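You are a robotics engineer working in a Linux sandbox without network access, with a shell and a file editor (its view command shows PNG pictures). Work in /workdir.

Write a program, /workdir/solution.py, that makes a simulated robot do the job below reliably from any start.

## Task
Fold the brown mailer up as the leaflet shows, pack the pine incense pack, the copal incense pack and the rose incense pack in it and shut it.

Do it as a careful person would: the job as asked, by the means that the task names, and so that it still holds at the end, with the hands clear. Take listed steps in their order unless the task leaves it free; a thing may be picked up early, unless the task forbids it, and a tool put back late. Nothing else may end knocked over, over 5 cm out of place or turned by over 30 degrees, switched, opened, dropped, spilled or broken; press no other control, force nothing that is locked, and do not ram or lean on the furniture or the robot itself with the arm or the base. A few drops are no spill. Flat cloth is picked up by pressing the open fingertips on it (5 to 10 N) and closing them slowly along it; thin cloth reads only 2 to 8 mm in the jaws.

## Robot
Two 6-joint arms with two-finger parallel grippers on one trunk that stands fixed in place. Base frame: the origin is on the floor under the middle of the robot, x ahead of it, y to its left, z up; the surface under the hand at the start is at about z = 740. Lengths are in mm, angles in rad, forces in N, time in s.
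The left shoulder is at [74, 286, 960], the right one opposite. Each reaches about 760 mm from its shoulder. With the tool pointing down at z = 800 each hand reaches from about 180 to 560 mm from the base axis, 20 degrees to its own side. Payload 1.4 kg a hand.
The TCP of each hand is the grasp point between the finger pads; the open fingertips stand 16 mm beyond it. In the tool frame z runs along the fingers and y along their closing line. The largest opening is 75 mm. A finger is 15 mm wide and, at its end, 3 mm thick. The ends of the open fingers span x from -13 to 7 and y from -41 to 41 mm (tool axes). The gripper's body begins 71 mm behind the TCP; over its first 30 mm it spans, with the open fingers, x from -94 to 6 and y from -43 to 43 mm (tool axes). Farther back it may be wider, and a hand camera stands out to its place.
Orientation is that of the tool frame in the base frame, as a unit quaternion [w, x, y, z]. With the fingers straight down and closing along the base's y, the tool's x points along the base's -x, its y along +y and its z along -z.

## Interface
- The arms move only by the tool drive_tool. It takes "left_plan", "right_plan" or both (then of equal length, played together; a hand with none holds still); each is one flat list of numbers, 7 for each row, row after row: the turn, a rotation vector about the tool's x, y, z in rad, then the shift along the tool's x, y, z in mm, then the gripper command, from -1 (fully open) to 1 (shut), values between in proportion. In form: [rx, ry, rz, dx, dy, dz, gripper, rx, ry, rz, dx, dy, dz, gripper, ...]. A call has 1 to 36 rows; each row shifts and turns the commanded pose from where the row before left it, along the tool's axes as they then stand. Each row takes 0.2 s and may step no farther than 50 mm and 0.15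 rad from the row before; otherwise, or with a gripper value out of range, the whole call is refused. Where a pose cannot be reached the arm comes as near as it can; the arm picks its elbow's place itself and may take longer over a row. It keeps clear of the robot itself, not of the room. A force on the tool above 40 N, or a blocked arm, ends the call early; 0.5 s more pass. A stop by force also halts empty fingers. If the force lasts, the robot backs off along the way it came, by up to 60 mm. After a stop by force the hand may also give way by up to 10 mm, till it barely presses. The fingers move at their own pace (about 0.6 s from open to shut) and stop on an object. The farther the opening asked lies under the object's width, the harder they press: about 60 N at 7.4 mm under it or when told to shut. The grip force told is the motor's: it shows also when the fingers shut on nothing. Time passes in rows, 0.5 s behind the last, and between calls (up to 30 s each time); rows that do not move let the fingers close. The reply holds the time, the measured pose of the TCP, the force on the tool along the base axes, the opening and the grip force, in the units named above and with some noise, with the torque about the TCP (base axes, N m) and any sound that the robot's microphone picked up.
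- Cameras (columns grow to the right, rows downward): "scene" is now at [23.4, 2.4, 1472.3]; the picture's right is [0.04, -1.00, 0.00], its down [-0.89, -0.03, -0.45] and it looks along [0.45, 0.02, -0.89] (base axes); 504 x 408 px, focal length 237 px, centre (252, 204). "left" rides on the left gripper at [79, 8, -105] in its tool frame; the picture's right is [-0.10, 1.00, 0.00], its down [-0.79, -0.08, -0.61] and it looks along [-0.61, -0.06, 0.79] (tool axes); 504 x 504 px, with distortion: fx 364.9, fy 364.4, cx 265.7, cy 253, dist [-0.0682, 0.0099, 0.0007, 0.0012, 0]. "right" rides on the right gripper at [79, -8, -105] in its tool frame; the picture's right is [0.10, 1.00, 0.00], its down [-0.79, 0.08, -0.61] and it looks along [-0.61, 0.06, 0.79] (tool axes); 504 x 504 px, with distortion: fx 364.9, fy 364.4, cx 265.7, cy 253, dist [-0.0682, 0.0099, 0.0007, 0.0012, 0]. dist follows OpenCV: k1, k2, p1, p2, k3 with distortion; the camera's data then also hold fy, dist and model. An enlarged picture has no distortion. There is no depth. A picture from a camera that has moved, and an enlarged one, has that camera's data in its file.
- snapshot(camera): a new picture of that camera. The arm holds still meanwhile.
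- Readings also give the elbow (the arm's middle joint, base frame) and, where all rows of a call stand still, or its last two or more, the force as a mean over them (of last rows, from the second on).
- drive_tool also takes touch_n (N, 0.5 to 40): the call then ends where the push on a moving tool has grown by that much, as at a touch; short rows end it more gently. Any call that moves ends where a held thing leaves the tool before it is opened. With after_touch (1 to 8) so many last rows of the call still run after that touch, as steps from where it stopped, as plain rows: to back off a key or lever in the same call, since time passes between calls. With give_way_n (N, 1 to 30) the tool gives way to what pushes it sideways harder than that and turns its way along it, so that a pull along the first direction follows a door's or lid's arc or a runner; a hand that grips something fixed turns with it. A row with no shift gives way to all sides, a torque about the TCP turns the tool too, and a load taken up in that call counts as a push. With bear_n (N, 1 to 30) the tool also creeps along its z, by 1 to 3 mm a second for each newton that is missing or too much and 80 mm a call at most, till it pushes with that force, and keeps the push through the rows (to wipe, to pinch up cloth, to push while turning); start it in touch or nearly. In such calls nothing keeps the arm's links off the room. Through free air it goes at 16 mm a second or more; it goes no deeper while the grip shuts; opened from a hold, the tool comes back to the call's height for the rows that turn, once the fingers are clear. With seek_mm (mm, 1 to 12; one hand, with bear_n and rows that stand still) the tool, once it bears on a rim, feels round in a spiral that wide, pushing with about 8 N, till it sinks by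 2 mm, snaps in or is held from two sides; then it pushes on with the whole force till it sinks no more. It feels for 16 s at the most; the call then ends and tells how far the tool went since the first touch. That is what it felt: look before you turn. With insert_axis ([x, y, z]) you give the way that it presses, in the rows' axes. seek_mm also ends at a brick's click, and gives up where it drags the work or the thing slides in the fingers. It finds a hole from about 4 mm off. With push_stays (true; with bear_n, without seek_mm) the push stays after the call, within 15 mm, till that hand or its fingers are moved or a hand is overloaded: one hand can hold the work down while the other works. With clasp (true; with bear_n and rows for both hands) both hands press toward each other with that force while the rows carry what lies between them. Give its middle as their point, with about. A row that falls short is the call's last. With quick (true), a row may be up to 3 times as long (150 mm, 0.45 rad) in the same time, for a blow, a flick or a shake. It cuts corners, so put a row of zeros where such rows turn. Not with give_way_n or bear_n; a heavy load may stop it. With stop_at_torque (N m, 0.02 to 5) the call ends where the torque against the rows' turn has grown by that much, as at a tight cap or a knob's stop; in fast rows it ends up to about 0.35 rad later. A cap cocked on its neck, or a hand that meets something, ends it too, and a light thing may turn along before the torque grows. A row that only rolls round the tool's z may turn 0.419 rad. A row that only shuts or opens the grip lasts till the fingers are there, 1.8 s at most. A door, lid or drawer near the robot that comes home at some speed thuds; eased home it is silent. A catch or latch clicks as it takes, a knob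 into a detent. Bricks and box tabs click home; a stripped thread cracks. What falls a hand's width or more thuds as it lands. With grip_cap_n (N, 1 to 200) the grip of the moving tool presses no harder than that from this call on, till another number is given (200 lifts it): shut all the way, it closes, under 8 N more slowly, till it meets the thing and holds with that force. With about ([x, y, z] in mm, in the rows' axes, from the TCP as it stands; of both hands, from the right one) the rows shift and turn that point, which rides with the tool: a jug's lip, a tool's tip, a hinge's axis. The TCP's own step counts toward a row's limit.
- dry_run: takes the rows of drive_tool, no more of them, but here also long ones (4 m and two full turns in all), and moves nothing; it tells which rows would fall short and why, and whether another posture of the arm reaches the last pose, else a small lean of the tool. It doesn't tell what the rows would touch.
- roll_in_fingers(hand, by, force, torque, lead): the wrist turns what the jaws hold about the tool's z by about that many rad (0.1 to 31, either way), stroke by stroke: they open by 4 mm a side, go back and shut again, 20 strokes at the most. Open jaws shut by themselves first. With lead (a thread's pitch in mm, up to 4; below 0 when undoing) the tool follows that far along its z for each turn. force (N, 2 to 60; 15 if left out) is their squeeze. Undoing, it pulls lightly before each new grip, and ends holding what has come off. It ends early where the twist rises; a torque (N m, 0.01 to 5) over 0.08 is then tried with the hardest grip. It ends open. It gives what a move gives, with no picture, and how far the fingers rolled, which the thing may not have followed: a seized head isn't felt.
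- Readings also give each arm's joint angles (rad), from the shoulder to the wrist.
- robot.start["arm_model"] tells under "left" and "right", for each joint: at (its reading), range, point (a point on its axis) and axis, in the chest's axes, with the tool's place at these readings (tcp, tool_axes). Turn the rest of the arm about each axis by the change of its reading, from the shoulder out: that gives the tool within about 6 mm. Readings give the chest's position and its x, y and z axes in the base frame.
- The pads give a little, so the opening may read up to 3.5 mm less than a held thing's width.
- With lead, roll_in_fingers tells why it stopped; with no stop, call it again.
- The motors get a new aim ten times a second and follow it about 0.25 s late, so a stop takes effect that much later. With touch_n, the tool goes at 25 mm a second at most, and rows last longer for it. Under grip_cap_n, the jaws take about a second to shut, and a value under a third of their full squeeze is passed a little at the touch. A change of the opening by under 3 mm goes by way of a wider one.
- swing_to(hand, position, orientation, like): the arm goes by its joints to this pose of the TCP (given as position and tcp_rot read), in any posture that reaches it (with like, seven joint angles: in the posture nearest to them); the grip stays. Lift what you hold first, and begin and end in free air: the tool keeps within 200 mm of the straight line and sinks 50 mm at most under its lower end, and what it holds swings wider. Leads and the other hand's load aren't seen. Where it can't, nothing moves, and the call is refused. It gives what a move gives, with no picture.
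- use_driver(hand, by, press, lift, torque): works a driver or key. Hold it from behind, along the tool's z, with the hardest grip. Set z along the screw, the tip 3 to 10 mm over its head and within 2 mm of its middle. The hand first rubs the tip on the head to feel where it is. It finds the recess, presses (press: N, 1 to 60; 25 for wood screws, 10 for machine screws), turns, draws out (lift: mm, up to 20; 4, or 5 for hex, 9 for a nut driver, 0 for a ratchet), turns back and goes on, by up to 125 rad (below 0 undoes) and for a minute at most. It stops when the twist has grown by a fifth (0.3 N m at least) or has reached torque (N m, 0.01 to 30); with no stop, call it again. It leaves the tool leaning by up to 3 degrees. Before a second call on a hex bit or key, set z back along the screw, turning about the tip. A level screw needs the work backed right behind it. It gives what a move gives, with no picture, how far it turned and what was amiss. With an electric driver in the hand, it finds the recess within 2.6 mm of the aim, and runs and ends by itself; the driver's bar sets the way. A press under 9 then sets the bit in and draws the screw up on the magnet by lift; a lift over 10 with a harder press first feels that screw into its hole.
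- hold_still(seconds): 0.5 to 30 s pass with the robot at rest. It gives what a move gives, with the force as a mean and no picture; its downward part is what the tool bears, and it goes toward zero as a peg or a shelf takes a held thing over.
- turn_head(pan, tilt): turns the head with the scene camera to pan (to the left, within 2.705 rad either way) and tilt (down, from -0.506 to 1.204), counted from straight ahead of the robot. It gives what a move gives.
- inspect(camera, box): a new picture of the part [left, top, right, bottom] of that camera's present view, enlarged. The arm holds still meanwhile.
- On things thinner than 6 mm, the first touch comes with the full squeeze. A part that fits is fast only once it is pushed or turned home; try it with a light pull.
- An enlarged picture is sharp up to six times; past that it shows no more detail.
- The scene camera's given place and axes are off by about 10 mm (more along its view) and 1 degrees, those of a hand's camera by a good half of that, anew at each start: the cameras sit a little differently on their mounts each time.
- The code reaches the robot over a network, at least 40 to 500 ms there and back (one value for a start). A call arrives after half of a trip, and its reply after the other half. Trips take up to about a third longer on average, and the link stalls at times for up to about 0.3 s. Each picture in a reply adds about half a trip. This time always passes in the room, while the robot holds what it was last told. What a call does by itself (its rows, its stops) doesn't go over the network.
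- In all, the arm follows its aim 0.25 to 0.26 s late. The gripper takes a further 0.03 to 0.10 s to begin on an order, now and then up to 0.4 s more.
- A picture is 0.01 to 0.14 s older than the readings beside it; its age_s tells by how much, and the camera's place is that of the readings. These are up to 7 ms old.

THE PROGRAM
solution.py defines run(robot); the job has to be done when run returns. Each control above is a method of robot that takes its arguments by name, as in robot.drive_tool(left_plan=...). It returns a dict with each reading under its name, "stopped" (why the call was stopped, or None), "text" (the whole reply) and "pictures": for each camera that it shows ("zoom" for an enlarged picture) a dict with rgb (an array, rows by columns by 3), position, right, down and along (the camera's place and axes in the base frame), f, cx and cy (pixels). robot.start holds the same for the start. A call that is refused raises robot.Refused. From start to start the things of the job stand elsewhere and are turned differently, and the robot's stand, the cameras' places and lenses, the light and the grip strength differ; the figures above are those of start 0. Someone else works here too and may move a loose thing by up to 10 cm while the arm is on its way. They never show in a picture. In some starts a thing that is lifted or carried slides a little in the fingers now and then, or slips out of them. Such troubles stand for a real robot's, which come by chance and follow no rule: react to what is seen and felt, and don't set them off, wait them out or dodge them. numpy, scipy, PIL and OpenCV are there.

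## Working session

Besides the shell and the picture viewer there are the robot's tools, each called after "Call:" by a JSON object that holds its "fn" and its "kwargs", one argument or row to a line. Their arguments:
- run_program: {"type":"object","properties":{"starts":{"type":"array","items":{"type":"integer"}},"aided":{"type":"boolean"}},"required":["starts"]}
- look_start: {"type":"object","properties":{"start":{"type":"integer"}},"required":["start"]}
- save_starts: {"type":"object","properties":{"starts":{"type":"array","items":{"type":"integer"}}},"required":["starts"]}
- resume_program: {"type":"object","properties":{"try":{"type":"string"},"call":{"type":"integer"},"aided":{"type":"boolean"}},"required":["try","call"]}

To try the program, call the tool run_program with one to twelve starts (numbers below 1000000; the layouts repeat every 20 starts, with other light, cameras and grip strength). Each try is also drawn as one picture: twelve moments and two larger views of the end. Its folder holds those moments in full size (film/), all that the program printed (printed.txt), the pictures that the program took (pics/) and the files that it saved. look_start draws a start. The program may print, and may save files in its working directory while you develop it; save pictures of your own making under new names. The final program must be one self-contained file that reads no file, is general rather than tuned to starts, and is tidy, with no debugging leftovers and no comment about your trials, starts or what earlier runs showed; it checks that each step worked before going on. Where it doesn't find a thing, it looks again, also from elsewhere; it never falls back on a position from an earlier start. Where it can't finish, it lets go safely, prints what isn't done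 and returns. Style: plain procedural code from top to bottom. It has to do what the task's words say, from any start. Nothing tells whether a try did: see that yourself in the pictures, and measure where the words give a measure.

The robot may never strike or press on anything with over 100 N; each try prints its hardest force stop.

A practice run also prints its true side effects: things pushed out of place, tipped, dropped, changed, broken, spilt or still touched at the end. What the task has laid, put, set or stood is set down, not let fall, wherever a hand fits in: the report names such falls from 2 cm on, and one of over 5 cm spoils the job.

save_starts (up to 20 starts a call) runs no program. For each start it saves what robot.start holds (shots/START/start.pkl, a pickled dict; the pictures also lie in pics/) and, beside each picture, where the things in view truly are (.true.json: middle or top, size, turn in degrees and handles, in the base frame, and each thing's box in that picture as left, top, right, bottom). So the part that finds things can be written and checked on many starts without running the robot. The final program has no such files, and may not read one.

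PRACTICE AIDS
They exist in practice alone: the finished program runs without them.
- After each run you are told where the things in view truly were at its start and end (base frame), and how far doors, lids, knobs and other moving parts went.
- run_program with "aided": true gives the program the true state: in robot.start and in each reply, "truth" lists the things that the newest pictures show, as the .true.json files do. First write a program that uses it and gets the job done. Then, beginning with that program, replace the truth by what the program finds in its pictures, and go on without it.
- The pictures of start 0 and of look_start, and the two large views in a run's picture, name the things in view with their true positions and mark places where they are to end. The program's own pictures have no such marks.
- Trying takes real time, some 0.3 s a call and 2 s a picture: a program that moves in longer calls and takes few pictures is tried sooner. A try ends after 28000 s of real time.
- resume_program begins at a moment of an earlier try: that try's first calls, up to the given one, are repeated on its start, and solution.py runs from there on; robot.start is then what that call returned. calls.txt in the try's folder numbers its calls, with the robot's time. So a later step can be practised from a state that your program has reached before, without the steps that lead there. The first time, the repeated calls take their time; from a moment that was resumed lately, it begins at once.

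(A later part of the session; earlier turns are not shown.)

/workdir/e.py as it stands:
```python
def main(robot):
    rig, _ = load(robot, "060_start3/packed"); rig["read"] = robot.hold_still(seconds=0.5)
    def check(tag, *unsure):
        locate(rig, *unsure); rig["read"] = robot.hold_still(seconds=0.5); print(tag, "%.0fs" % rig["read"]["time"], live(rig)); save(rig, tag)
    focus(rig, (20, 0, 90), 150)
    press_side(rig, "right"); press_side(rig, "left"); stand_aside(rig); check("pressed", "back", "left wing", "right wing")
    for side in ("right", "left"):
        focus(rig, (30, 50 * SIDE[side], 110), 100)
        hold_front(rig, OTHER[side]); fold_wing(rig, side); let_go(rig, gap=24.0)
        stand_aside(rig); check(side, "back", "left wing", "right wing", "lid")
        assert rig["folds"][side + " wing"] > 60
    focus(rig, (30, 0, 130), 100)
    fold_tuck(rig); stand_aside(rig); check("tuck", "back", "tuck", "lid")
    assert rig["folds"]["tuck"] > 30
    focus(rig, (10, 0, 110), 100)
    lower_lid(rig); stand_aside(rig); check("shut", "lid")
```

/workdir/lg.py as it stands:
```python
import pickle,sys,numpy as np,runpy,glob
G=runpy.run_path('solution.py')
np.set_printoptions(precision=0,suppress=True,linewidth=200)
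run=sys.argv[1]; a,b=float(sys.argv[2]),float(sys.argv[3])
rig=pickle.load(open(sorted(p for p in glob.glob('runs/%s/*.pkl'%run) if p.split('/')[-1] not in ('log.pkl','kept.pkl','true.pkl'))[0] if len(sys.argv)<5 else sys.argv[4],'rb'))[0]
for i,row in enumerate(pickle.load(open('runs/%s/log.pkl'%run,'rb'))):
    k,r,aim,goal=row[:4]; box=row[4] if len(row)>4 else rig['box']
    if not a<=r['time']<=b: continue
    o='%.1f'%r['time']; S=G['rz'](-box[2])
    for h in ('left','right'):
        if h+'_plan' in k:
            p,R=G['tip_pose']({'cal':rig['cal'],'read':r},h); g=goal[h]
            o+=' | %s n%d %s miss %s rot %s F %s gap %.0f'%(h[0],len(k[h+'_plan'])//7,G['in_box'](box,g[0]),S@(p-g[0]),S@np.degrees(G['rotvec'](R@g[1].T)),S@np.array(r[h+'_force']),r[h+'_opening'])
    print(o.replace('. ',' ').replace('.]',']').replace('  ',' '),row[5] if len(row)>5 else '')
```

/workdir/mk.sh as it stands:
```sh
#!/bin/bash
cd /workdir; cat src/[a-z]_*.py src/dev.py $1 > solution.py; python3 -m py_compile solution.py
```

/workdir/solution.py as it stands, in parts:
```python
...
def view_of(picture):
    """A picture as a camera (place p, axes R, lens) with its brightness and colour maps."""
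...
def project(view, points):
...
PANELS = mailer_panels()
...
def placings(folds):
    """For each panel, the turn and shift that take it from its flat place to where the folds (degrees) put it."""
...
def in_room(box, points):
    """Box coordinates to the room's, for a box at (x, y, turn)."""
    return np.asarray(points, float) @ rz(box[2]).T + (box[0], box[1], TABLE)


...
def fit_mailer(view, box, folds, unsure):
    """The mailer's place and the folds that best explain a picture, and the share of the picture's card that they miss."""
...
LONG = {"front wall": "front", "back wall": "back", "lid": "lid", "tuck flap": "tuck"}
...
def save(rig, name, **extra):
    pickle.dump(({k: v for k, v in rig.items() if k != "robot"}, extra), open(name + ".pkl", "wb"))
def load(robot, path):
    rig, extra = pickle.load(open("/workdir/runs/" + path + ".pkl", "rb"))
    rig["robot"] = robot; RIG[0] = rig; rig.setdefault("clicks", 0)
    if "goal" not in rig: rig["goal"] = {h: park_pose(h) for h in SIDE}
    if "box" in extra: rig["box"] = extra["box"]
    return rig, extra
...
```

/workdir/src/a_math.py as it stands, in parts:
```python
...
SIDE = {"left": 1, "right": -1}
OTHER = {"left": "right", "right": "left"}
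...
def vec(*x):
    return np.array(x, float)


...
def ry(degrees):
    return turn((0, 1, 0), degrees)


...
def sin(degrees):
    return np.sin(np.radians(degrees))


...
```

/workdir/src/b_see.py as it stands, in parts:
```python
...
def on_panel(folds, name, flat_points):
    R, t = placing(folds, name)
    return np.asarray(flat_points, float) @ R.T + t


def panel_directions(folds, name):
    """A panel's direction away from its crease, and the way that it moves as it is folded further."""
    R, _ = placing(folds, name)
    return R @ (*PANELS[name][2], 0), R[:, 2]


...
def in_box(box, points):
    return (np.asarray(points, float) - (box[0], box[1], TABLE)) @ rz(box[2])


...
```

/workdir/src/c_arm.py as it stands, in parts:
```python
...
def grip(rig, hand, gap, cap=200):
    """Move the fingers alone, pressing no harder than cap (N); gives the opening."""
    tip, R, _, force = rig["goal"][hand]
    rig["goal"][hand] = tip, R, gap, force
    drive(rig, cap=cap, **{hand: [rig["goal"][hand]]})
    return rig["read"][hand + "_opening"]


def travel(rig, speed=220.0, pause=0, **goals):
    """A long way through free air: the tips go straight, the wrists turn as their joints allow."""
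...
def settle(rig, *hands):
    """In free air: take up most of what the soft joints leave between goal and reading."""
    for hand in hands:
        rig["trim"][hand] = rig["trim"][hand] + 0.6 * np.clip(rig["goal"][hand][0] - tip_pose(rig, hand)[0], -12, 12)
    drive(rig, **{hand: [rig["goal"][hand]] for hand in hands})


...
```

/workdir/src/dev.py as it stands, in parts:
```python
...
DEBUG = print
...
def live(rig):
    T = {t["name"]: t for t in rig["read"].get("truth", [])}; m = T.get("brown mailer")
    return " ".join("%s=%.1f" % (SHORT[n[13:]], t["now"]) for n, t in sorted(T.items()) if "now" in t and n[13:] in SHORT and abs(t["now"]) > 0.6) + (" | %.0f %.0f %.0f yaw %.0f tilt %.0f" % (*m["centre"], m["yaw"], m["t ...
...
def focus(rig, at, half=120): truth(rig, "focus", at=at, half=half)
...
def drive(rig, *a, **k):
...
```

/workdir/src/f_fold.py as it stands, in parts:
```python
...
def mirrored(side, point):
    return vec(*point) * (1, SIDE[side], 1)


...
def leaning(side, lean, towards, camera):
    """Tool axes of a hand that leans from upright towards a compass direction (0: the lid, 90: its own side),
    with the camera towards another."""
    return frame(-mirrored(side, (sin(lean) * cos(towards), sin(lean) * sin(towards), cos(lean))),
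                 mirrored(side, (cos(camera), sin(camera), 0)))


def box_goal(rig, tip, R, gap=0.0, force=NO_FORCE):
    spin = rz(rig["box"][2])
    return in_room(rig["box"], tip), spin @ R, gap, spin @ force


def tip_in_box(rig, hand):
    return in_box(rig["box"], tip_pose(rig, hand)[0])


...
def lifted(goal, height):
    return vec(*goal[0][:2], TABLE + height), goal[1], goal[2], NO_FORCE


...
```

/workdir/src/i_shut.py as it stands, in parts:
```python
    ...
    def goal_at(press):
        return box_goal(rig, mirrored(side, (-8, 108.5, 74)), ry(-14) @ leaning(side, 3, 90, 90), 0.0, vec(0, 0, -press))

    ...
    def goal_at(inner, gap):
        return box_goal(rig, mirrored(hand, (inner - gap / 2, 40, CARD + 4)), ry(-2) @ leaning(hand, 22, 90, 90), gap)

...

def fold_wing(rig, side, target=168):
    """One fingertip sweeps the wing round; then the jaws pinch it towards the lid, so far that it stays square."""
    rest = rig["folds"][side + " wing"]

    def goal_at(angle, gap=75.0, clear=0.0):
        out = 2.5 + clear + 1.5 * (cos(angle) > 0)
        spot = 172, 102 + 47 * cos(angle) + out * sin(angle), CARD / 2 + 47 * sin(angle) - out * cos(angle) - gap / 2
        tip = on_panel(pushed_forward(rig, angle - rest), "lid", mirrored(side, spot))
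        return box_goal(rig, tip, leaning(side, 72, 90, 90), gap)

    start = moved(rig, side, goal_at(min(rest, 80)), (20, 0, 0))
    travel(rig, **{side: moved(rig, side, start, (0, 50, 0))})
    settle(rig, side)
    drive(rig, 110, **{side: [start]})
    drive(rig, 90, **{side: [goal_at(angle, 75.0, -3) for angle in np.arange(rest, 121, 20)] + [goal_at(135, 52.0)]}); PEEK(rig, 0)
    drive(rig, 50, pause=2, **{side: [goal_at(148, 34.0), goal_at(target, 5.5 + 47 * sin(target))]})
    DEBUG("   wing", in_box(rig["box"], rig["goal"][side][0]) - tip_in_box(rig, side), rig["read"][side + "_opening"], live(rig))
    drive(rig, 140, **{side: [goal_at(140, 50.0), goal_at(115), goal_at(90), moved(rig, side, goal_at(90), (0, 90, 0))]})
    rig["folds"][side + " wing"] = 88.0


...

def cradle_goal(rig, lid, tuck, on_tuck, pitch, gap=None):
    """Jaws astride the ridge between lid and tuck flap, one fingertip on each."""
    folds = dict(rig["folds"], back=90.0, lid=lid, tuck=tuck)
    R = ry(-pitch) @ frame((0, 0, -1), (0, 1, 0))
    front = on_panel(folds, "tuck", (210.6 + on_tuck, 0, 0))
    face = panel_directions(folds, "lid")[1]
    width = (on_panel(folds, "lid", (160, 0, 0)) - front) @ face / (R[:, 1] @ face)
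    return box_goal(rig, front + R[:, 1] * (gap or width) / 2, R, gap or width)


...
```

```bash
cd /workdir && head -22 runs/062_start3/printed.txt | cut -c1-200; python3 lg.py 062_start3 540 612 runs/062_start3/left.pkl | cut -c1-230
```

```text
focus | Lw=-8.3 Lt=80.7 Rt=76.8 | 372 -4 741 yaw -90 tilt 0
   top [ -11.5 -111.8   71.2] B=90.1 F=87.8 Lt=80.7 Rbe=89.4 Rfe=89.4 Ri=93.5 Ro=89.9 Rt=86.9 TUCK=-0.9 | 372 -4 741 yaw -90 tilt 0
   top [-11.9 110.7  70.8] B=90.0 F=87.7 Lbe=89.4 Lfe=89.4 Li=90.1 Lw=-8.3 Lo=89.6 Lt=90.2 Rt=86.1 | 373 -4 741 yaw -90 tilt 0
   locate [ 0.2 -0.  -0. ] {'back': np.float64(90.5), 'left wing': np.float64(-8.8), 'right wing': np.float64(-0.6)} missed 0.000
pressed 507s Lw=-8.3 Lt=89.3 Rt=86.1 | 373 -4 741 yaw -90 tilt 0
focus | Lw=-8.3 Lt=89.3 Rt=86.1 | 373 -4 741 yaw -90 tilt 0
      live F=87.4 Lbe=89.4 Lfe=89.4 Li=90.5 Lo=89.6 Lt=89.0 Rbe=89.4 Ri=93.6 Rw=133.6 Rt=85.8 | 372 -5 741 yaw -89 tilt 0
   wing [-2.3  4.8  2.5] 15.1 F=87.4 Lbe=89.4 Lfe=89.4 Li=90.6 Lo=89.6 Lt=88.8 LID=1.3 Rbe=89.4 Rw=164.7 Rt=85.6 TUCK=-0.9 | 372 -5 741 yaw -89 tilt 0
   locate [-0.2  0.7 -0.2] {'back': np.float64(86.3), 'left wing': np.float64(-9.6), 'right wing': np.float64(84.9), 'lid': np.float64(-5.9)} missed 0.000
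right 537s Lw=-8.3 Lt=88.8 Rw=85.4 Rt=85.6 | 372 -5 741 yaw -89 tilt 0
focus | Lw=-8.3 Lt=88.8 Rw=85.4 Rt=85.6 | 372 -5 741 yaw -89 tilt 0
      live F=87.4 Lbe=89.3 Li=90.7 Lw=126.3 Lo=89.6 Lt=88.8 LID=1.1 Rfe=89.4 Ri=93.8 Ro=89.6 Rt=85.6 | 374 -4 741 yaw -90 tilt 0
   wing [-2.9 -7.   2.8] 15.7 F=87.4 Lbe=89.3 Lw=163.6 Lt=88.8 LID=4.1 Rbe=89.3 Rfe=89.4 Ri=93.8 Ro=89.6 Rt=85.6 | 374 -4 741 yaw -90 tilt 0
   locate [ 1.6 -0.6  0.1] {'back': np.float64(80.3), 'left wing': np.float64(73.5), 'right wing': np.float64(86.1), 'lid': np.float64(3.3)} missed 0.000
left 567s Lw=73.2 Lt=88.7 Rw=85.3 Rt=85.6 | 374 -4 741 yaw -90 tilt 0
focus | Lw=73.2 Lt=88.7 Rw=85.3 Rt=85.6 | 374 -4 741 yaw -90 tilt 0
   tuck 2.2 B=81.9 Lbe=89.3 Li=90.7 Lw=73.2 Lo=89.6 Lt=88.7 LID=1.2 | 374 -4 741 yaw -90 tilt 0
   tuck [-0.3 -2.4 -1.3] 2.2 B=81.9 Lbe=89.3 Lfe=89.4 Li=90.7 Lw=73.2 Lo=89.6 Lt=88.7 LID=8.7 TUCK=20.4 | 371 -5 744 yaw -92 tilt 1
   tuck [ 5.4  1.  -4.9] 2.2 B=86.3 F=87.4 Lbe=89.4 Lfe=89.4 Li=90.7 Lw=73.2 Lo=89.6 Lt=88.7 LID=13.3 TUCK=54.2 | 369 -7 744 yaw -97 tilt 2
   tuck [  4.5   3.9 -14.6] 3.0 B=89.2 F=87.4 Lbe=89.4 Lfe=89.4 Li=91.0 Lw=73.2 Lo=89.6 Lt=88.4 LID=14.8 TUCK=92.3 | 374 2 752 yaw -99 tilt 5
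   locate [-7.7  1.4 -5.6] {'back': np.float64(88.0), 'tuck': np.float64(43.5), 'lid': np.float64(3.7)} missed 0.000
tuck 592s Lw=73.2 Lt=88.4 Rw=85.3 Rt=85.1 | 366 -3 741 yaw -95 tilt 0
540.6 | r n1 [-49 -40 100] miss [1 0 1] rot [ 0 0 -0] F [-4 -2 0] gap 26 B=82.0 F=87.4 Lt=88.8 Rbe=89.3 Rfe=89.4 Ri=93.8 Rw=85.4 Ro=89.6 Rt=85.6 TUCK=-0.9 | 372 -5 741 yaw -89 tilt 0
542.0 | r n4 [-49 -40 14] miss [2 2 4] rot [ 1 -0 -0] F [-1 -0 1] gap 26 B=82.0 F=87.4 Lfe=89.4 Li=90.6 Rbe=89.3 Rfe=89.4 Ri=93.8 Rw=85.4 Ro=89.6 Rt=85.6 | 372 -5 741 yaw -89 tilt 0
543.0 | r n1 [-49 -40 14] miss [2 2 3] rot [ 1 -0 0] F [-2 -1 1] gap 2 B=82.0 F=87.4 Lfe=89.4 Li=90.6 Rbe=89.3 Rfe=89.4 Ri=93.8 Rw=85.4 Ro=89.6 Rt=85.6 | 373 -4 742 yaw -90 tilt 0
544.2 | r n3 [-47 -40  7] miss [1 0 9] rot [ 0 -0 0] F [-3 -3 20] gap 2 B=82.0 F=87.4 Lfe=89.4 Li=90.6 Rbe=89.3 Rfe=89.4 Ri=93.8 Rw=85.4 Ro=89.6 Rt=85.6 | 373 -4 741 yaw -90 tilt 0
548.1 | l n15 [130 198 117] miss [-1 1 1] rot [ 1 -0 0] F [-8 -4 0] gap 75 B=82.0 F=87.4 Lfe=89.4 Lw=-8.3 Rbe=89.3 Rfe=89.4 Ri=93.8 Rw=85.4 Ro=89.6 Rt=85.6 | 373 -4 741 yaw -90 tilt 0
548.9 | l n1 [130 198 117] miss [-1 1 0] rot [ 1 -0 0] F [-3 -1 1] gap 75 B=82.0 F=87.4 Lfe=89.4 Lw=-8.3 Rbe=89.3 Rfe=89.4 Ri=93.8 Rw=85.4 Ro=89.6 Rt=85.6 | 373 -4 741 yaw -90 tilt 0
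550.1 | l n3 [130 148 117] miss [ 1 2 -4] rot [ 1 -0 0] F [ 5 3 -1] gap 75 B=82.0 F=87.4 Lbe=89.3 Lw=-8.3 Lt=88.8 Rbe=89.3 Rfe=89.4 Ri=93.8 Rw=85.4 Ro=89.6 Rt=85.6 | 373 -4 741 yaw -90 tilt 0
553.7 | l n12 [ 46 71 127] miss [ 3 3 -4] rot [ 1 -0 1] F [ 2 1 -0] gap 52 F=87.4 Lbe=89.3 Li=90.7 Lw=126.3 Lo=89.6 Lt=88.8 LID=1.1 Rfe=89.4 Ri=93.8 Ro=89.6 Rt=85.6 | 374 -4 741 yaw -90 tilt 0
555.1 | l n4 [ 50 57 126] miss [ 3 7 -3] rot [ 1 -0 2] F [-1 2 0] gap 16 F=87.4 Lbe=89.3 Lw=163.6 Lt=88.8 LID=4.1 Rbe=89.3 Rfe=89.4 Ri=93.8 Ro=89.6 Rt=85.6 | 374 -4 741 yaw -90 tilt 0
557.3 | l n8 [ 45 196 127] miss [-3 -1 0] rot [ 1 -0 -0] F [-3 -3 1] gap 74 B=81.9 F=87.4 Lbe=89.3 Lw=73.2 Lt=88.7 Rbe=89.3 Rfe=89.4 Ri=93.8 Rw=85.3 Ro=89.6 Rt=85.6 | 374 -4 741 yaw -90 tilt 0
559.5 | r n7 [-47 -40 110] miss [-2 1 -3] rot [0 1 0] F [-2 -1 -2] gap 24 F=87.4 Lbe=89.3 Lw=73.2 Lt=88.7 Rbe=89.3 Rfe=89.4 Ri=93.8 Rw=85.3 Ro=89.6 Rt=85.6 | 374 -4 741 yaw -90 tilt 0
560.9 | l n4 [ 45 196 127] miss [-2 -1 0] rot [ 1 -0 0] F [-2 -2 0] gap 74 | r n4 [ -48 -170 110] miss [3 2 2] rot [-0 -0 -0] F [5 2 0] gap 24 Lbe=89.3 Li=90.7 Lw=73.2 Lo=89.6 Lt=88.7 Rbe=89.3 Rfe=89.4 Ri=93.8 Rw=85.3 Ro=89.6 Rt=8
564.5 | l n15 [-47 342 160] miss [-1 -1 2] rot [ 0 -0 -0] F [1 1 0] gap 74 | r n15 [ -55 -338 160] miss [1 1 0] rot [ 0 -0 0] F [-4 3 -2] gap 24 Lw=73.2 Lt=88.7 Rw=85.3 Rt=85.6 | 374 -4 741 yaw -90 tilt 0
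571.1 | l n15 [ 80 164 252] miss [-2 1 1] rot [ 1 -1 0] F [ 0 0 -1] gap 56 Lbe=89.3 Lw=73.2 Lt=88.7 | 374 -4 741 yaw -90 tilt 0
572.1 | l n2 [ 77 115 227] miss [ 0 -1 -3] rot [ 1 -0 0] F [ 6 2 -0] gap 56 Lbe=89.3 Li=90.7 Lw=73.2 Lo=89.6 Lt=88.7 | 374 -4 741 yaw -90 tilt 0
573.0 | l n1 [ 77 115 227] miss [-0 -0 -3] rot [1 0 0] F [-0 -1 -1] gap 56 Lbe=89.3 Li=90.7 Lw=73.2 Lo=89.6 Lt=88.7 | 374 -4 741 yaw -90 tilt 0
574.2 | l n3 [ 74 66 202] miss [-0 2 1] rot [ 0 -0 0] F [2 0 1] gap 56 B=81.9 Lbe=89.3 Li=90.7 Lw=73.2 Lo=89.6 Lt=88.7 | 374 -4 741 yaw -90 tilt 0
575.4 | l n1 [ 74 66 202] miss [-0 2 -0] rot [1 0 0] F [1 0 1] gap 2 B=81.9 Lbe=89.3 Li=90.7 Lw=73.2 Lo=89.6 Lt=88.7 LID=1.2 | 374 -4 741 yaw -90 tilt 0
577.6 | l n8 [ 42 66 200] miss [0 2 1] rot [0 2 1] F [1 1 2] gap 2 B=81.9 Lbe=89.3 Lfe=89.4 Li=90.7 Lw=73.2 Lo=89.6 Lt=88.7 LID=8.7 TUCK=20.4 | 371 -5 744 yaw -92 tilt 1
580.2 | l n10 [ 6 66 178] miss [-5 -1 5] rot [-1 3 -1] F [0 1 2] gap 2 B=86.3 F=87.4 Lbe=89.4 Lfe=89.4 Li=90.7 Lw=73.2 Lo=89.6 Lt=88.7 LID=13.3 TUCK=54.2 | 369 -7 744 yaw -97 tilt 2
582.2 | l n7 [ 6 66 152] miss [-4 -4 15] rot [-0 2 -2] F [-0 -1 5] gap 3 B=89.2 F=87.4 Lbe=89.4 Lfe=89.4 Li=91.0 Lw=73.2 Lo=89.6 Lt=88.4 LID=14.8 TUCK=92.3 | 374 2 752 yaw -99 tilt 5
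584.4 | l n8 [ 13 66 186] miss [-2 1 1] rot [-0 -1 -0] F [-1 1 0] gap 2 B=89.2 F=87.3 Lbe=89.4 Lfe=89.4 Li=91.0 Lw=73.2 Lo=89.6 Lt=88.4 LID=2.9 TUCK=55.2 | 366 -3 742 yaw -95 tilt 0
585.4 | l n1 [ 13 66 186] miss [-2 1 1] rot [-0 -0 -0] F [-1 0 -1] gap 36 B=89.2 F=87.3 Lbe=89.4 Lfe=89.4 Li=91.0 Lw=73.2 Lo=89.6 Lt=88.4 LID=1.5 TUCK=46.5 | 366 -3 741 yaw -95 tilt 0
586.7 | l n3 [ -7 131 204] miss [-1 -2 -1] rot [1 0 1] F [ 3 -0 -3] gap 36 Lbe=89.4 Lfe=89.4 Li=91.0 Lw=73.2 Lo=89.6 Lt=88.4 LID=1.5 TUCK=46.5 | 366 -3 741 yaw -95 tilt 0
589.7 | l n12 [-47 342 160] miss [-3 -2 1] rot [ 0 -0 0] F [-2 -0 -1] gap 36 | r n12 [ -57 -338 160] miss [1 1 0] rot [ 0 -0 0] F [ 0 1 -0] gap 24 Lw=73.2 Lt=88.4 Rw=85.3 Rt=85.1 | 366 -3 741 yaw -95 tilt 0
596.2 | l n15 [ 53  0 240] miss [-1 -0 -2] rot [ 0 -0 0] F [-2 2 -2] gap 66 B=89.2 Lw=73.2 Lt=88.4 LID=1.5 Rw=85.3 Rt=85.1 TUCK=46.5 | 366 -3 741 yaw -95 tilt 0
597.0 | l n1 [ 53  0 220] miss [-2 1 -6] rot [1 1 0] F [ 4 -4 1] gap 66 B=89.2 Lw=73.2 Lt=88.4 LID=1.5 Rw=85.3 Rt=85.1 TUCK=46.5 | 366 -3 741 yaw -95 tilt 0
597.8 | l n1 [ 53  0 220] miss [-0 0 -1] rot [1 0 0] F [-0 0 -1] gap 66 B=89.2 Lw=73.2 Lt=88.4 LID=1.5 Rw=85.3 Rt=85.1 TUCK=46.5 | 366 -3 741 yaw -95 tilt 0
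599.2 | l n4 [ 17  0 190] miss [ 8 -0 6] rot [ 0 -2 0] F [ 5 -5 4] gap 66 B=89.2 F=87.3 Lw=73.2 Lt=88.4 LID=9.2 Rw=85.3 Rt=85.1 TUCK=60.4 | 366 -3 741 yaw -95 tilt 0
600.4 | l n3 [ 5 -0 165] miss [ 8 1 12] rot [ 0 -3 0] F [-2 3 2] gap 66 B=91.1 F=87.3 Lw=73.2 Lt=88.0 LID=12.6 Ri=94.7 Rw=85.3 Rt=84.7 TUCK=70.9 | 366 -3 742 yaw -95 tilt 0
601.4 | l n2 [ 5 -0 143] miss [ 5 -0 14] rot [ 0 -2 0] F [-5 6 2] gap 64 B=91.1 F=87.3 Li=91.4 Lw=73.2 Lt=88.0 LID=14.6 Ri=94.7 Rw=85.3 Ro=89.6 Rt=84.7 TUCK=86.8 | 366 -3 741 yaw -95 tilt 0
602.6 | l n2 [ 5 -0 124] miss [ 2 0 16] rot [ 0 -1 0] F [-7 5 3] gap 50 B=91.1 F=87.3 Li=91.4 Lw=73.2 Lt=88.0 LID=14.6 Ri=94.7 Rw=85.3 Ro=89.6 Rt=84.7 TUCK=104.7 | 366 -3 741 yaw -95 tilt 0
604.2 | l n2 [ -2 -0 114] miss [ 8 -1 14] rot [-0 -2 0] F [0 1 4] gap 53 B=91.1 F=87.2 Li=91.4 Lw=73.2 Lt=88.0 LID=12.1 Ri=94.7 Rw=85.3 Ro=89.6 Rt=84.7 TUCK=119.4 | 364 -3 741 yaw -95 tilt 0
605.7 | l n2 [ -7  0 103] miss [13 -1 14] rot [-0 -3 0] F [ 3 -2 4] gap 55 B=91.1 F=87.2 Li=91.4 Lw=73.2 Lt=88.0 LID=10.2 Rbe=89.4 Ri=94.7 Rw=85.3 Rt=84.7 TUCK=126.1 | 362 -3 741 yaw -95 tilt 0
607.2 | l n2 [-9 0 95] miss [14 -1 14] rot [-0 -3 0] F [ 3 -1 5] gap 54 B=91.1 F=87.2 Li=91.4 Lw=73.2 Lt=88.0 LID=13.9 Ri=94.7 Rw=85.3 Ro=89.6 Rt=84.7 TUCK=126.6 | 360 -3 741 yaw -95 tilt 0
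608.6 | l n1 [-12 -0 91] miss [16 -1 17] rot [-0 -4 0] F [ 3 -1 4] gap 54 B=91.1 F=87.2 Li=91.4 Lw=73.1 Lt=88.0 LID=14.8 Rbe=89.4 Ri=94.7 Rw=85.3 Rt=84.7 TUCK=129.5 | 360 -3 742 yaw -95 tilt 1
609.6 | l n1 [-15  0 89] miss [17 -1 17] rot [ 0 -3 0] F [-2 3 0] gap 55 B=91.1 F=87.2 Li=91.4 Lw=73.1 Lt=88.0 LID=2.9 Rbe=89.4 Ri=94.7 Rw=85.2 Rt=84.7 TUCK=87.4 | 336 -1 743 yaw -95 tilt 2
610.9 | l n3 [-15  0 89] miss [11 -2 12] rot [-0 -2 0] F [-1 3 4] gap 55 B=91.1 F=87.2 Li=91.4 Lw=73.1 Lt=88.0 LID=8.2 Rbe=89.4 Ri=94.7 Rw=85.2 Rt=84.7 TUCK=83.6 | 335 -1 741 yaw -95 tilt 0
```

```bash
cd /workdir
python3 - <<'EOF'
s=open('/workdir/src/i_shut.py').read()
s=s.replace('def fold_wing(rig, side, target=168):','def fold_wing(rig, side):')
s=s.replace('''    drive(rig, 50, pause=2, **{side: [goal_at(148, 34.0), goal_at(target, 5.5 + 47 * sin(target))]})
''','''    drive(rig, 50, **{side: [goal_at(148, 34.0), goal_at(165, 16.0)]})
    grip(rig, side, 0.0, 25)
''')
s=s.replace('drive(rig, 140, **{side: [goal_at(140, 50.0)','drive(rig, 140, cap=200, **{side: [goal_at(140, 50.0)')
a=s.index('def cradle_goal')
s=s[:a]+'''def cradle_goal(rig, hand, lid, tuck, on_tuck, pitch, press, gap=None):
    """Jaws astride the ridge between lid and tuck flap, one fingertip on each."""
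    folds, across = dict(rig["folds"], back=90.0, lid=lid, tuck=tuck), ry(-pitch)[:, 0]
    front = on_panel(folds, "tuck", (210.6 + on_tuck, 0, 0))
    face = panel_directions(folds, "lid")[1]
    gap = gap or (on_panel(folds, "lid", (160, 0, 0)) - front) @ face / (across @ face)
    return box_goal(rig, front + across * gap / 2, ry(-pitch) @ leaning(hand, 0, 90, 90), gap, vec(0, 0, -press))


def lid_goal(rig, hand, lid, radius, pitch, press):
    """Open jaws whose far fingertip bears on the lid at a radius from its crease."""
    touch = on_panel(dict(rig["folds"], back=90.0, lid=lid), "lid", (118.7 + radius, 0, 0))
    return box_goal(rig, touch - ry(-pitch)[:, 0] * 37.5, ry(-pitch) @ leaning(hand, 0, 90, 90), 75.0, vec(0, 0, -press))


# The way down: the folds of lid and tuck flap, the near fingertip's distance from their crease, the hand's lean,
# its push and its opening (0: both fingertips touch).
CRADLE = ((8, 66, 52, 18, 2, 66.0), (12, 82, 53, 14, 4, 66.0), (14, 98, 52, 10, 4, 66.0), (18, 116, 50, 10, 5, 0),
          (27, 119, 50, 13, 6, 0), (36, 120, 50, 17, 6, 0), (45, 120, 49, 21, 5, 0), (53, 119, 46, 24, 5, 0), (60, 115, 41, 26, 5, 0))


def lower_lid(rig):
    """One hand's jaws bend the tuck flap in and bring the lid down, so that the flap goes in behind the front wall.

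    The other hand guides the wing that stands farther out past its side wall."""
    guide = min(SIDE, key=lambda side: rig["folds"][side + " wing"])
    hand = OTHER[guide]

    def beside(out):
        return box_goal(rig, mirrored(guide, (14, out, 93)), leaning(guide, 68, 100, 90), 0.0)

    start = cradle_goal(rig, hand, 0, rig["folds"]["tuck"] - 12, 50, 22, 0, 66.0)
    travel(rig, **{hand: lifted(start, 240), guide: beside(150)})
    drive(rig, 120, **{hand: [start], guide: [beside(125)]})
    settle(rig, hand, guide)
    for step, out in zip(CRADLE, (116, 104, 97, 97, 99, 125, 150, 170, 190)):
        drive(rig, 60, **{hand: [cradle_goal(rig, hand, *step)], guide: [beside(out)]})
        DEBUG("   cradle", step[:2], tip_in_box(rig, hand) - in_box(rig["box"], rig["goal"][hand][0]), rig["read"][hand + "_opening"], live(rig))
    for step in ((62, 46, 20, 5), (75, 48, 6, 7), (84, 52, -3, 10), (90, 56, -6, 14)):
        drive(rig, 60, **{hand: [lid_goal(rig, hand, *step)]})
        DEBUG("   lid", step[0], tip_in_box(rig, hand) - in_box(rig["box"], rig["goal"][hand][0]), live(rig))
    drive(rig, 100, **{hand: [lifted(rig["goal"][hand], 250)]})
    rig["folds"].update(lid=88.0, tuck=90.0)
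'''
open('/workdir/src/i_shut.py','w').write(s)
s=open('/workdir/e.py').read()
s=s.replace('"right wing", "lid")','"right wing")').replace('"tuck", "lid")','"tuck", "lid")')
s=s.replace('lower_lid(rig); stand','lower_lid(rig); focus(rig, (0, 0, 60), 150); stand')
open('/workdir/e.py','w').write(s)
EOF
sed -i 's/lifted(rig\["goal"\]\[hand\], 250)/lifted(rig["goal"][hand], 170)/' src/i_shut.py
./mk.sh e.py; python3 fake.py 2>&1 | cut -c1-220 | grep "lower_lid\|fake\|Error\|line" | sed 's/[lr]panel[^;]*//g'
```

```text
  ?? lower_lid:1448 main:1584 | 
  ?? lower_lid:1448 main:1584 | 
  ?? lower_lid:1448 main:1584 | 
  ?? lower_lid:1448 main:1584 | 
  ?? lower_lid:1448 main:1584 | 
  ?? lower_lid:1451 main:1584 | 
  ?? lower_lid:1451 main:1584 | 
  ?? lower_lid:1453 main:1584 | rreach 4 J4 @6/7; 
fake ok, 132 s, 70 calls
```

Call:
{"fn": "resume_program", "kwargs": {
  "try": "060_start3",
  "call": 302,
  "aided": true
}}

```text
start 3: the program ran to its end; ended at 624 s after 86 calls; force stops 0; side effects: none; picture: runs/063_start3/film.png
truly, at the start (base frame, mm): brown mailer middle [362.0, -10.0, 741.0], turned -93.0 degrees; pine incense pack middle [450.0, 313.0, 748.0], turned -72.0 degrees; brown mailer inside top [366.0, -10.0, 743.0], turned -93.0 degrees; copal incense pack middle [530.0, -226.0, 748.0], turned -79.0 degrees; rose incense pack middle [392.0, -311.0, 748.0], turned -89.0 degrees; brown mailer right inner wall middle [352.0, -236.0, 741.0], turned to -0.0 degrees (shut 90.0, open 0.0); brown mailer right wall top middle [353.0, -198.0, 741.0], turned to -0.0 degrees (shut 90.0, open 0.0); brown mailer right outer wall middle [355.0, -159.0, 741.0], turned to -0.0 degrees (shut 90.0, open 0.0); brown mailer right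 back ear middle [437.0, -145.0, 741.0], turned to 0.0 degrees (shut 90.0, open 0.0); brown mailer right front ear middle [275.0, -137.0, 741.0], turned to -0.0 degrees (shut 90.0, open 0.0); brown mailer right lid wing middle [519.0, -145.0, 741.0], turned to 0.0 degrees (shut 90.0, open 0.0); mould wall middle [377.0, -455.0, 763.0], turned -90.0 degrees; blue t-shirt middle [489.0, 640.0, 742.0], its own corners (two of the hem, then the upper outer ends) [[229.0, 822.0, 742.0], [229.0, 458.0, 743.0], [616.0, 365.0, 743.0], [616.0, 915.0, 743.0]], the middle of its top edge [713.0, 640.0, 742.0], 100% lying open; mould wall middle [346.0, -455.0, 763.0], turned -90.0 degrees; mould wall middle [408.0, -455.0, 763.0], turned -90.0 degrees; mould wall middle [315.0, -455.0, 763.0], turned -90.0 degrees
truly, at the end (base frame, mm): brown mailer middle [297.0, -30.0, 741.0], turned -79.0 degrees; pine incense pack middle [295.0, -19.0, 777.0], turned 44.0 degrees; brown mailer inside top [301.0, -29.0, 743.0], turned -79.0 degrees; copal incense pack middle [324.0, -10.0, 762.0], turned -169.0 degrees; rose incense pack middle [300.0, -23.0, 751.0], turned -169.0 degrees; mould wall middle [315.0, -455.0, 763.0], turned -90.0 degrees; mould wall middle [346.0, -455.0, 763.0], turned -90.0 degrees; mould wall middle [377.0, -455.0, 763.0], turned -90.0 degrees; mould wall middle [408.0, -455.0, 763.0], turned -90.0 degrees; rammer middle [446.0, -455.0, 771.0], turned -90.0 degrees; parts rack middle [420.0, -455.0, 749.0], turned -90.0 degrees; brown mailer right wall top middle [318.0, -138.0, 813.0], turned to 80.5 degrees (shut 90.0, open 0.0); rammer middle [486.0, -455.0, 771.0], turned -90.0 degrees; brown mailer right lid wing middle [360.0, -121.0, 860.0],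 turned to 89.9 degrees (shut 90.0, open 0.0); brown mailer right front ear middle [285.0, -144.0, 779.0], turned to 89.3 degrees (shut 90.0, open 0.0); brown mailer right outer wall middle [319.0, -141.0, 777.0], turned to 89.5 degrees (shut 90.0, open 0.0)
truly, parts that move: brown mailer right inner wall turns from 90 (shut) to 0 (open) degrees: -0 at the start, -0 to 102.5 on the way, 98.8 at the end; brown mailer right wall top turns from 90 (shut) to 0 (open) degrees: -0 at the start, -0 to 86.7 on the way, 80.5 at the end; brown mailer right outer wall turns from 90 (shut) to 0 (open) degrees: -0 at the start, -0 to 89.9 on the way, 89.5 at the end; brown mailer right back ear turns from 90 (shut) to 0 (open) degrees: 0 at the start, 0 to 89.3 on the way, 89.3 at the end; brown mailer right front ear turns from 90 (shut) to 0 (open) degrees: -0 at the start, -0 to 89.4 on the way, 89.3 at the end; brown mailer right lid wing turns from 90 (shut) to 0 (open) degrees: 0 at the start, 0 to 172 on the way, 89.9 at the end; brown mailer left lid wing turns from 90 (shut) to 0 (open) degrees: -8.3 at the start, -8.3 to 172 on the way, 90.5 at the end; brown mailer left wall top turns from 90 (shut) to 0 (open) degrees: 80.7 at the start, 80.7 to 89.5 on the way, 80.9 at the end
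-22.3  15.7] {'back': np.float64(63.7), 'tuck': np.float64(53.0), 'lid': np.float64(-2.3)} missed 0.074
tuck 594s Rfe=89.3 Rw=90.0 Ro=89.5 Rt=80.6 | 316 -23 741 yaw -78 tilt 0
focus | Rfe=89.3 Rw=90.0 Ro=89.5 Rt=80.6 | 316 -23 741 yaw -78 tilt 0
   cradle (8, 66) [-0.1  1.6 -5.9] 65.6 B=79.3 F=77.6 Lw=90.7 LID=1.2 Rbe=89.3 Rfe=89.3 Ri=98.8 Rw=90.0 Ro=89.5 Rt=80.6 TUCK=1.4 | 317 -24 741 yaw -78 tilt 0
   cradle (12, 82) [-2.9  0.7 -5.6] 65.6 B=79.3 F=77.6 Lw=90.7 LID=1.2 Rbe=89.3 Rfe=89.3 Ri=98.8 Rw=90.0 Ro=89.5 Rt=80.6 TUCK=1.4 | 317 -24 741 yaw -78 tilt 0
   cradle (14, 98) [-3.5  1.2 -5.8] 65.6 B=79.3 F=77.6 Lw=90.7 LID=1.2 Rbe=89.3 Rfe=89.3 Ri=98.8 Rw=90.0 Ro=89.5 Rt=80.6 TUCK=1.4 | 317 -24 741 yaw -78 tilt 0
   cradle (18, 116) [-1.9  3.2 -8.5] 47.5 B=79.3 F=77.6 Lw=90.7 LID=1.2 Rbe=89.3 Rfe=89.3 Ri=98.8 Rw=90.0 Ro=89.5 Rt=80.6 TUCK=1.4 | 317 -24 741 yaw -78 tilt 0
   cradle (27, 119) [ -3.8   3.6 -14.3] 47.5 B=79.3 F=77.6 Lw=90.7 LID=1.2 Rbe=89.3 Rfe=89.3 Ri=98.8 Rw=90.0 Ro=89.5 Rt=80.6 TUCK=1.4 | 317 -24 741 yaw -78 tilt 0
   cradle (36, 120) [ -4.9   4.5 -17.7] 47.5 B=79.3 F=77.6 Lw=90.7 Lt=80.9 LID=1.2 Rbe=89.3 Rfe=89.3 Ri=98.8 Rw=90.0 Ro=89.5 Rt=80.6 | 317 -24 741 yaw -78 tilt 0
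   cradle (45, 120) [ -5.    4.7 -16. ] 48.6 B=79.3 F=77.6 Lw=90.7 Lt=80.9 LID=1.2 Rbe=89.3 Rfe=89.3 Ri=98.8 Rw=90.0 Ro=89.5 Rt=80.6 | 317 -24 741 yaw -78 tilt 0
   cradle (53, 119) [ -5.2   4.2 -13.6] 48.6 B=79.3 F=77.6 Li=98.4 Lt=80.9 LID=1.2 Rbe=89.3 Rfe=89.3 Ri=98.8 Rw=90.0 Ro=89.5 Rt=80.6 | 317 -24 741 yaw -78 tilt 0
   cradle (60, 115) [ -5.8   5.  -14.1] 47.5 B=79.3 F=77.6 Lfe=89.3 Li=98.4 Lt=80.9 LID=1.2 Rbe=89.3 Ri=98.8 Rw=90.0 Ro=89.5 Rt=80.6 | 317 -24 741 yaw -78 tilt 0
   lid 62 [ 1.7  5.  -8.2] B=79.3 F=77.6 Lfe=89.3 Li=98.4 Lt=80.9 Rbe=89.3 Ri=98.8 Rw=90.0 Ro=89.5 Rt=80.5 | 307 -27 742 yaw -79 tilt 0
   lid 75 [ -0.    4.6 -14.9] B=79.3 F=77.6 Lfe=89.3 Li=98.4 Lt=80.9 Rbe=89.3 Ri=98.8 Rw=89.9 Ro=89.5 Rt=80.5 | 300 -29 741 yaw -79 tilt 0
   lid 84 [  4.3   4.  -20.6] B=79.3 F=77.6 Lfe=89.3 Li=98.4 Lt=80.9 Rbe=89.3 Ri=98.8 Rw=89.9 Ro=89.5 Rt=80.5 | 299 -30 741 yaw -79 tilt 0
   lid 90 [  6.9   3.  -20.1] B=79.3 F=77.6 Lfe=89.3 Li=98.4 Lt=80.9 Rbe=89.3 Ri=98.8 Rw=89.9 Ro=89.5 Rt=80.5 | 298 -30 742 yaw -79 tilt 1
focus | B=79.3 F=77.6 Lw=90.5 Lt=80.9 Rfe=89.3 Ri=98.8 Rw=89.9 Ro=89.5 Rt=80.5 TUCK=1.3 | 297 -30 741 yaw -79 tilt 0
   locate [31.1  6.5 -2.7] {'lid': np.float64(7.6)} missed 0.005
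shut 624s Rfe=89.3 Rw=89.9 Ro=89.5 Rt=80.5 | 297 -30 741 yaw -79 tilt 0
```

```bash
cd /workdir && head -22 runs/063_start3/printed.txt | grep -v "^focus\|top " | cut -c1-170
```

```text
   locate [ 0.2 -0.  -0. ] {'back': np.float64(90.6), 'left wing': np.float64(-8.8), 'right wing': np.float64(-0.7)} missed 0.000
pressed 507s Lw=-8.3 Lt=88.5 Rt=85.9 | 373 -4 741 yaw -90 tilt 0
      live F=87.4 Lbe=89.4 Lfe=89.4 Li=91.2 Lo=89.6 Lt=88.2 Ri=93.8 Rw=133.5 Ro=89.6 Rt=85.6 | 372 -4 741 yaw -90 tilt 0
   wing [-5.   5.7  1.7] 7.8 F=87.4 Lbe=89.4 Lfe=89.4 Li=91.3 Lo=89.6 Lt=88.1 LID=3.6 Ri=93.9 Rw=172.0 Rt=85.5 TUCK=-0.8 | 372 -4 742 yaw -90 tilt 0
   locate [14.1  0.2 -0.3] {'back': np.float64(90.9), 'left wing': np.float64(-1.9), 'right wing': np.float64(91.2)} missed 0.001
right 537s Lw=-8.3 Lt=88.1 Rw=90.4 Rt=85.5 | 372 -4 741 yaw -90 tilt 0
      live B=81.5 F=80.8 Lbe=89.3 Li=92.1 Lw=133.3 Lt=87.3 Rfe=89.3 Ri=94.7 Ro=89.5 Rt=84.7 | 365 -6 741 yaw -91 tilt 0
   wing [ 4.  -2.7  3.7] 8.1 B=81.4 F=80.8 Lbe=89.3 Lw=172.0 Lt=87.3 LID=6.0 Rfe=89.3 Ri=94.7 Ro=89.5 Rt=84.7 TUCK=1.5 | 366 -6 741 yaw -91 tilt 0
   locate [-19.5  -1.3  -3.5] {'back': np.float64(57.7), 'left wing': np.float64(94.9), 'right wing': np.float64(93.8)} missed 0.095
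left 567s Lt=81.1 Rw=90.2 Ro=89.5 Rt=80.9 | 363 -6 741 yaw -94 tilt 0
   tuck 0.0 B=79.3 Lbe=89.3 Lw=90.9 Lt=81.1 TUCK=1.3 | 363 -6 741 yaw -94 tilt 0
   tuck [-7.6 -0.4  1.6] 0.0 B=79.3 Lbe=89.3 Li=98.2 Lw=90.9 Lo=89.5 Lt=81.1 TUCK=1.3 | 363 -6 741 yaw -94 tilt 0
   tuck [-8.6  0.9 -2.7] 0.0 B=79.3 Lbe=89.3 Lfe=89.3 Li=98.4 Lw=90.8 Lo=89.5 Lt=80.9 LID=3.2 TUCK=1.4 | 319 -23 741 yaw -79 tilt 0
   tuck [-10.    0.8  -1.6] 0.0 B=79.3 Lbe=89.3 Lfe=89.3 Li=98.4 Lw=90.7 Lo=89.5 Lt=80.9 LID=2.0 TUCK=1.4 | 318 -23 741 yaw -79 tilt 0
   locate [-49.  -22.3  15.7] {'back': np.float64(63.7), 'tuck': np.float64(53.0), 'lid': np.float64(-2.3)} missed 0.074
tuck 594s Rfe=89.3 Rw=90.0 Ro=89.5 Rt=80.6 | 316 -23 741 yaw -78 tilt 0
```

```bash
cd /workdir && cat > lt.py <<'EOF'
import pickle,sys,numpy as np,runpy,cv2,glob,time
from PIL import Image
G=runpy.run_path('solution.py'); globals().update({k:v for k,v in G.items() if not k.startswith('__')})
def full(v):
    return view_of(dict(rgb=v['rgb'],position=v['p'],right=v['R'][:,0],down=v['R'][:,1],along=v['R'][:,2],f=v['f'][0],fy=v['f'][1],cx=v['c'][0]+.5,cy=v['c'][1]+.5,dist=v['dist']))
def draw(view,box,folds):
    im=view['rgb'].copy()
    for name,(R,t) in placings(folds).items():
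        o=np.array(PANELS[name][3]); c=project(view,in_room(box,np.c_[o,np.full(len(o),1.5)]@R.T+t)); cv2.polylines(im,[np.round(c*16).astype(np.int32)],True,(255,0,0),1,cv2.LINE_AA,4)
    return im
if __name__=='__main__':
  ims=[]
  for run in sys.argv[1:]:
    run,*sel=run.split(':')
    for i,(t,v,box,folds,unsure,T) in enumerate(pickle.load(open('runs/%s/kept.pkl'%run,'rb'))):
        if sel and str(i) not in sel: continue
        view=full(v); t0=time.time(); b,f,m=fit_mailer(view,box,folds,unsure)
        M=[x for x in T or [] if x['name']=='brown mailer']; tr={LONG[x['name'][13:]]:x['now'] for x in T or [] if 'now' in x and x['name'][13:] in LONG}
        print(run,i,'%.0fs'%t,'moved',b-box,'vs true',b-(*M[0]['centre'][:2],M[0]['yaw']+90) if M else '',{n:(round(f[n]),round(tr[n]) if n in tr else None) for n in unsure},'missed %.3f'%m,'%.1fs'%(time.time()-t0))
        ims.append(draw(view,b,f)[:408,:504])
  while len(ims)%3: ims.append(ims[0]*0)
  ims=[cv2.resize(i,(504,408)) for i in ims]
  Image.fromarray(np.vstack([np.hstack(ims[i:i+3]) for i in range(0,len(ims),3)])).save('pics/a.png')
EOF
python3 lt.py 063_start3:1:2:3; ls runs/*/kept.pkl
```

```text
063_start3 1 535s moved [14.1  0.2 -0.3] vs true [23.   0.9  0.6] {'back': (91, None), 'left wing': (-2, -8), 'right wing': (91, 90)} missed 0.001 0.7s
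063_start3 2 565s moved [-19.5  -1.3  -3.5] vs true [12.5  1.5  1. ] {'back': (58, None), 'left wing': (95, None), 'right wing': (94, 90)} missed 0.095 0.7s
063_start3 3 592s moved [-49.  -22.3  15.7] vs true [10.5 -3.7  0.8] {'back': (64, None), 'tuck': (53, None), 'lid': (-2, None)} missed 0.074 0.7s
runs/047_start3/kept.pkl
runs/048_start3/kept.pkl
runs/049_start3/kept.pkl
runs/052_start3/kept.pkl
runs/053_start3/kept.pkl
runs/055_start3/kept.pkl
runs/056_start3/kept.pkl
runs/057_start3/kept.pkl
runs/058_start3/kept.pkl
runs/059_start3/kept.pkl
runs/060_start3/kept.pkl
runs/062_start3/kept.pkl
runs/063_start3/kept.pkl
```

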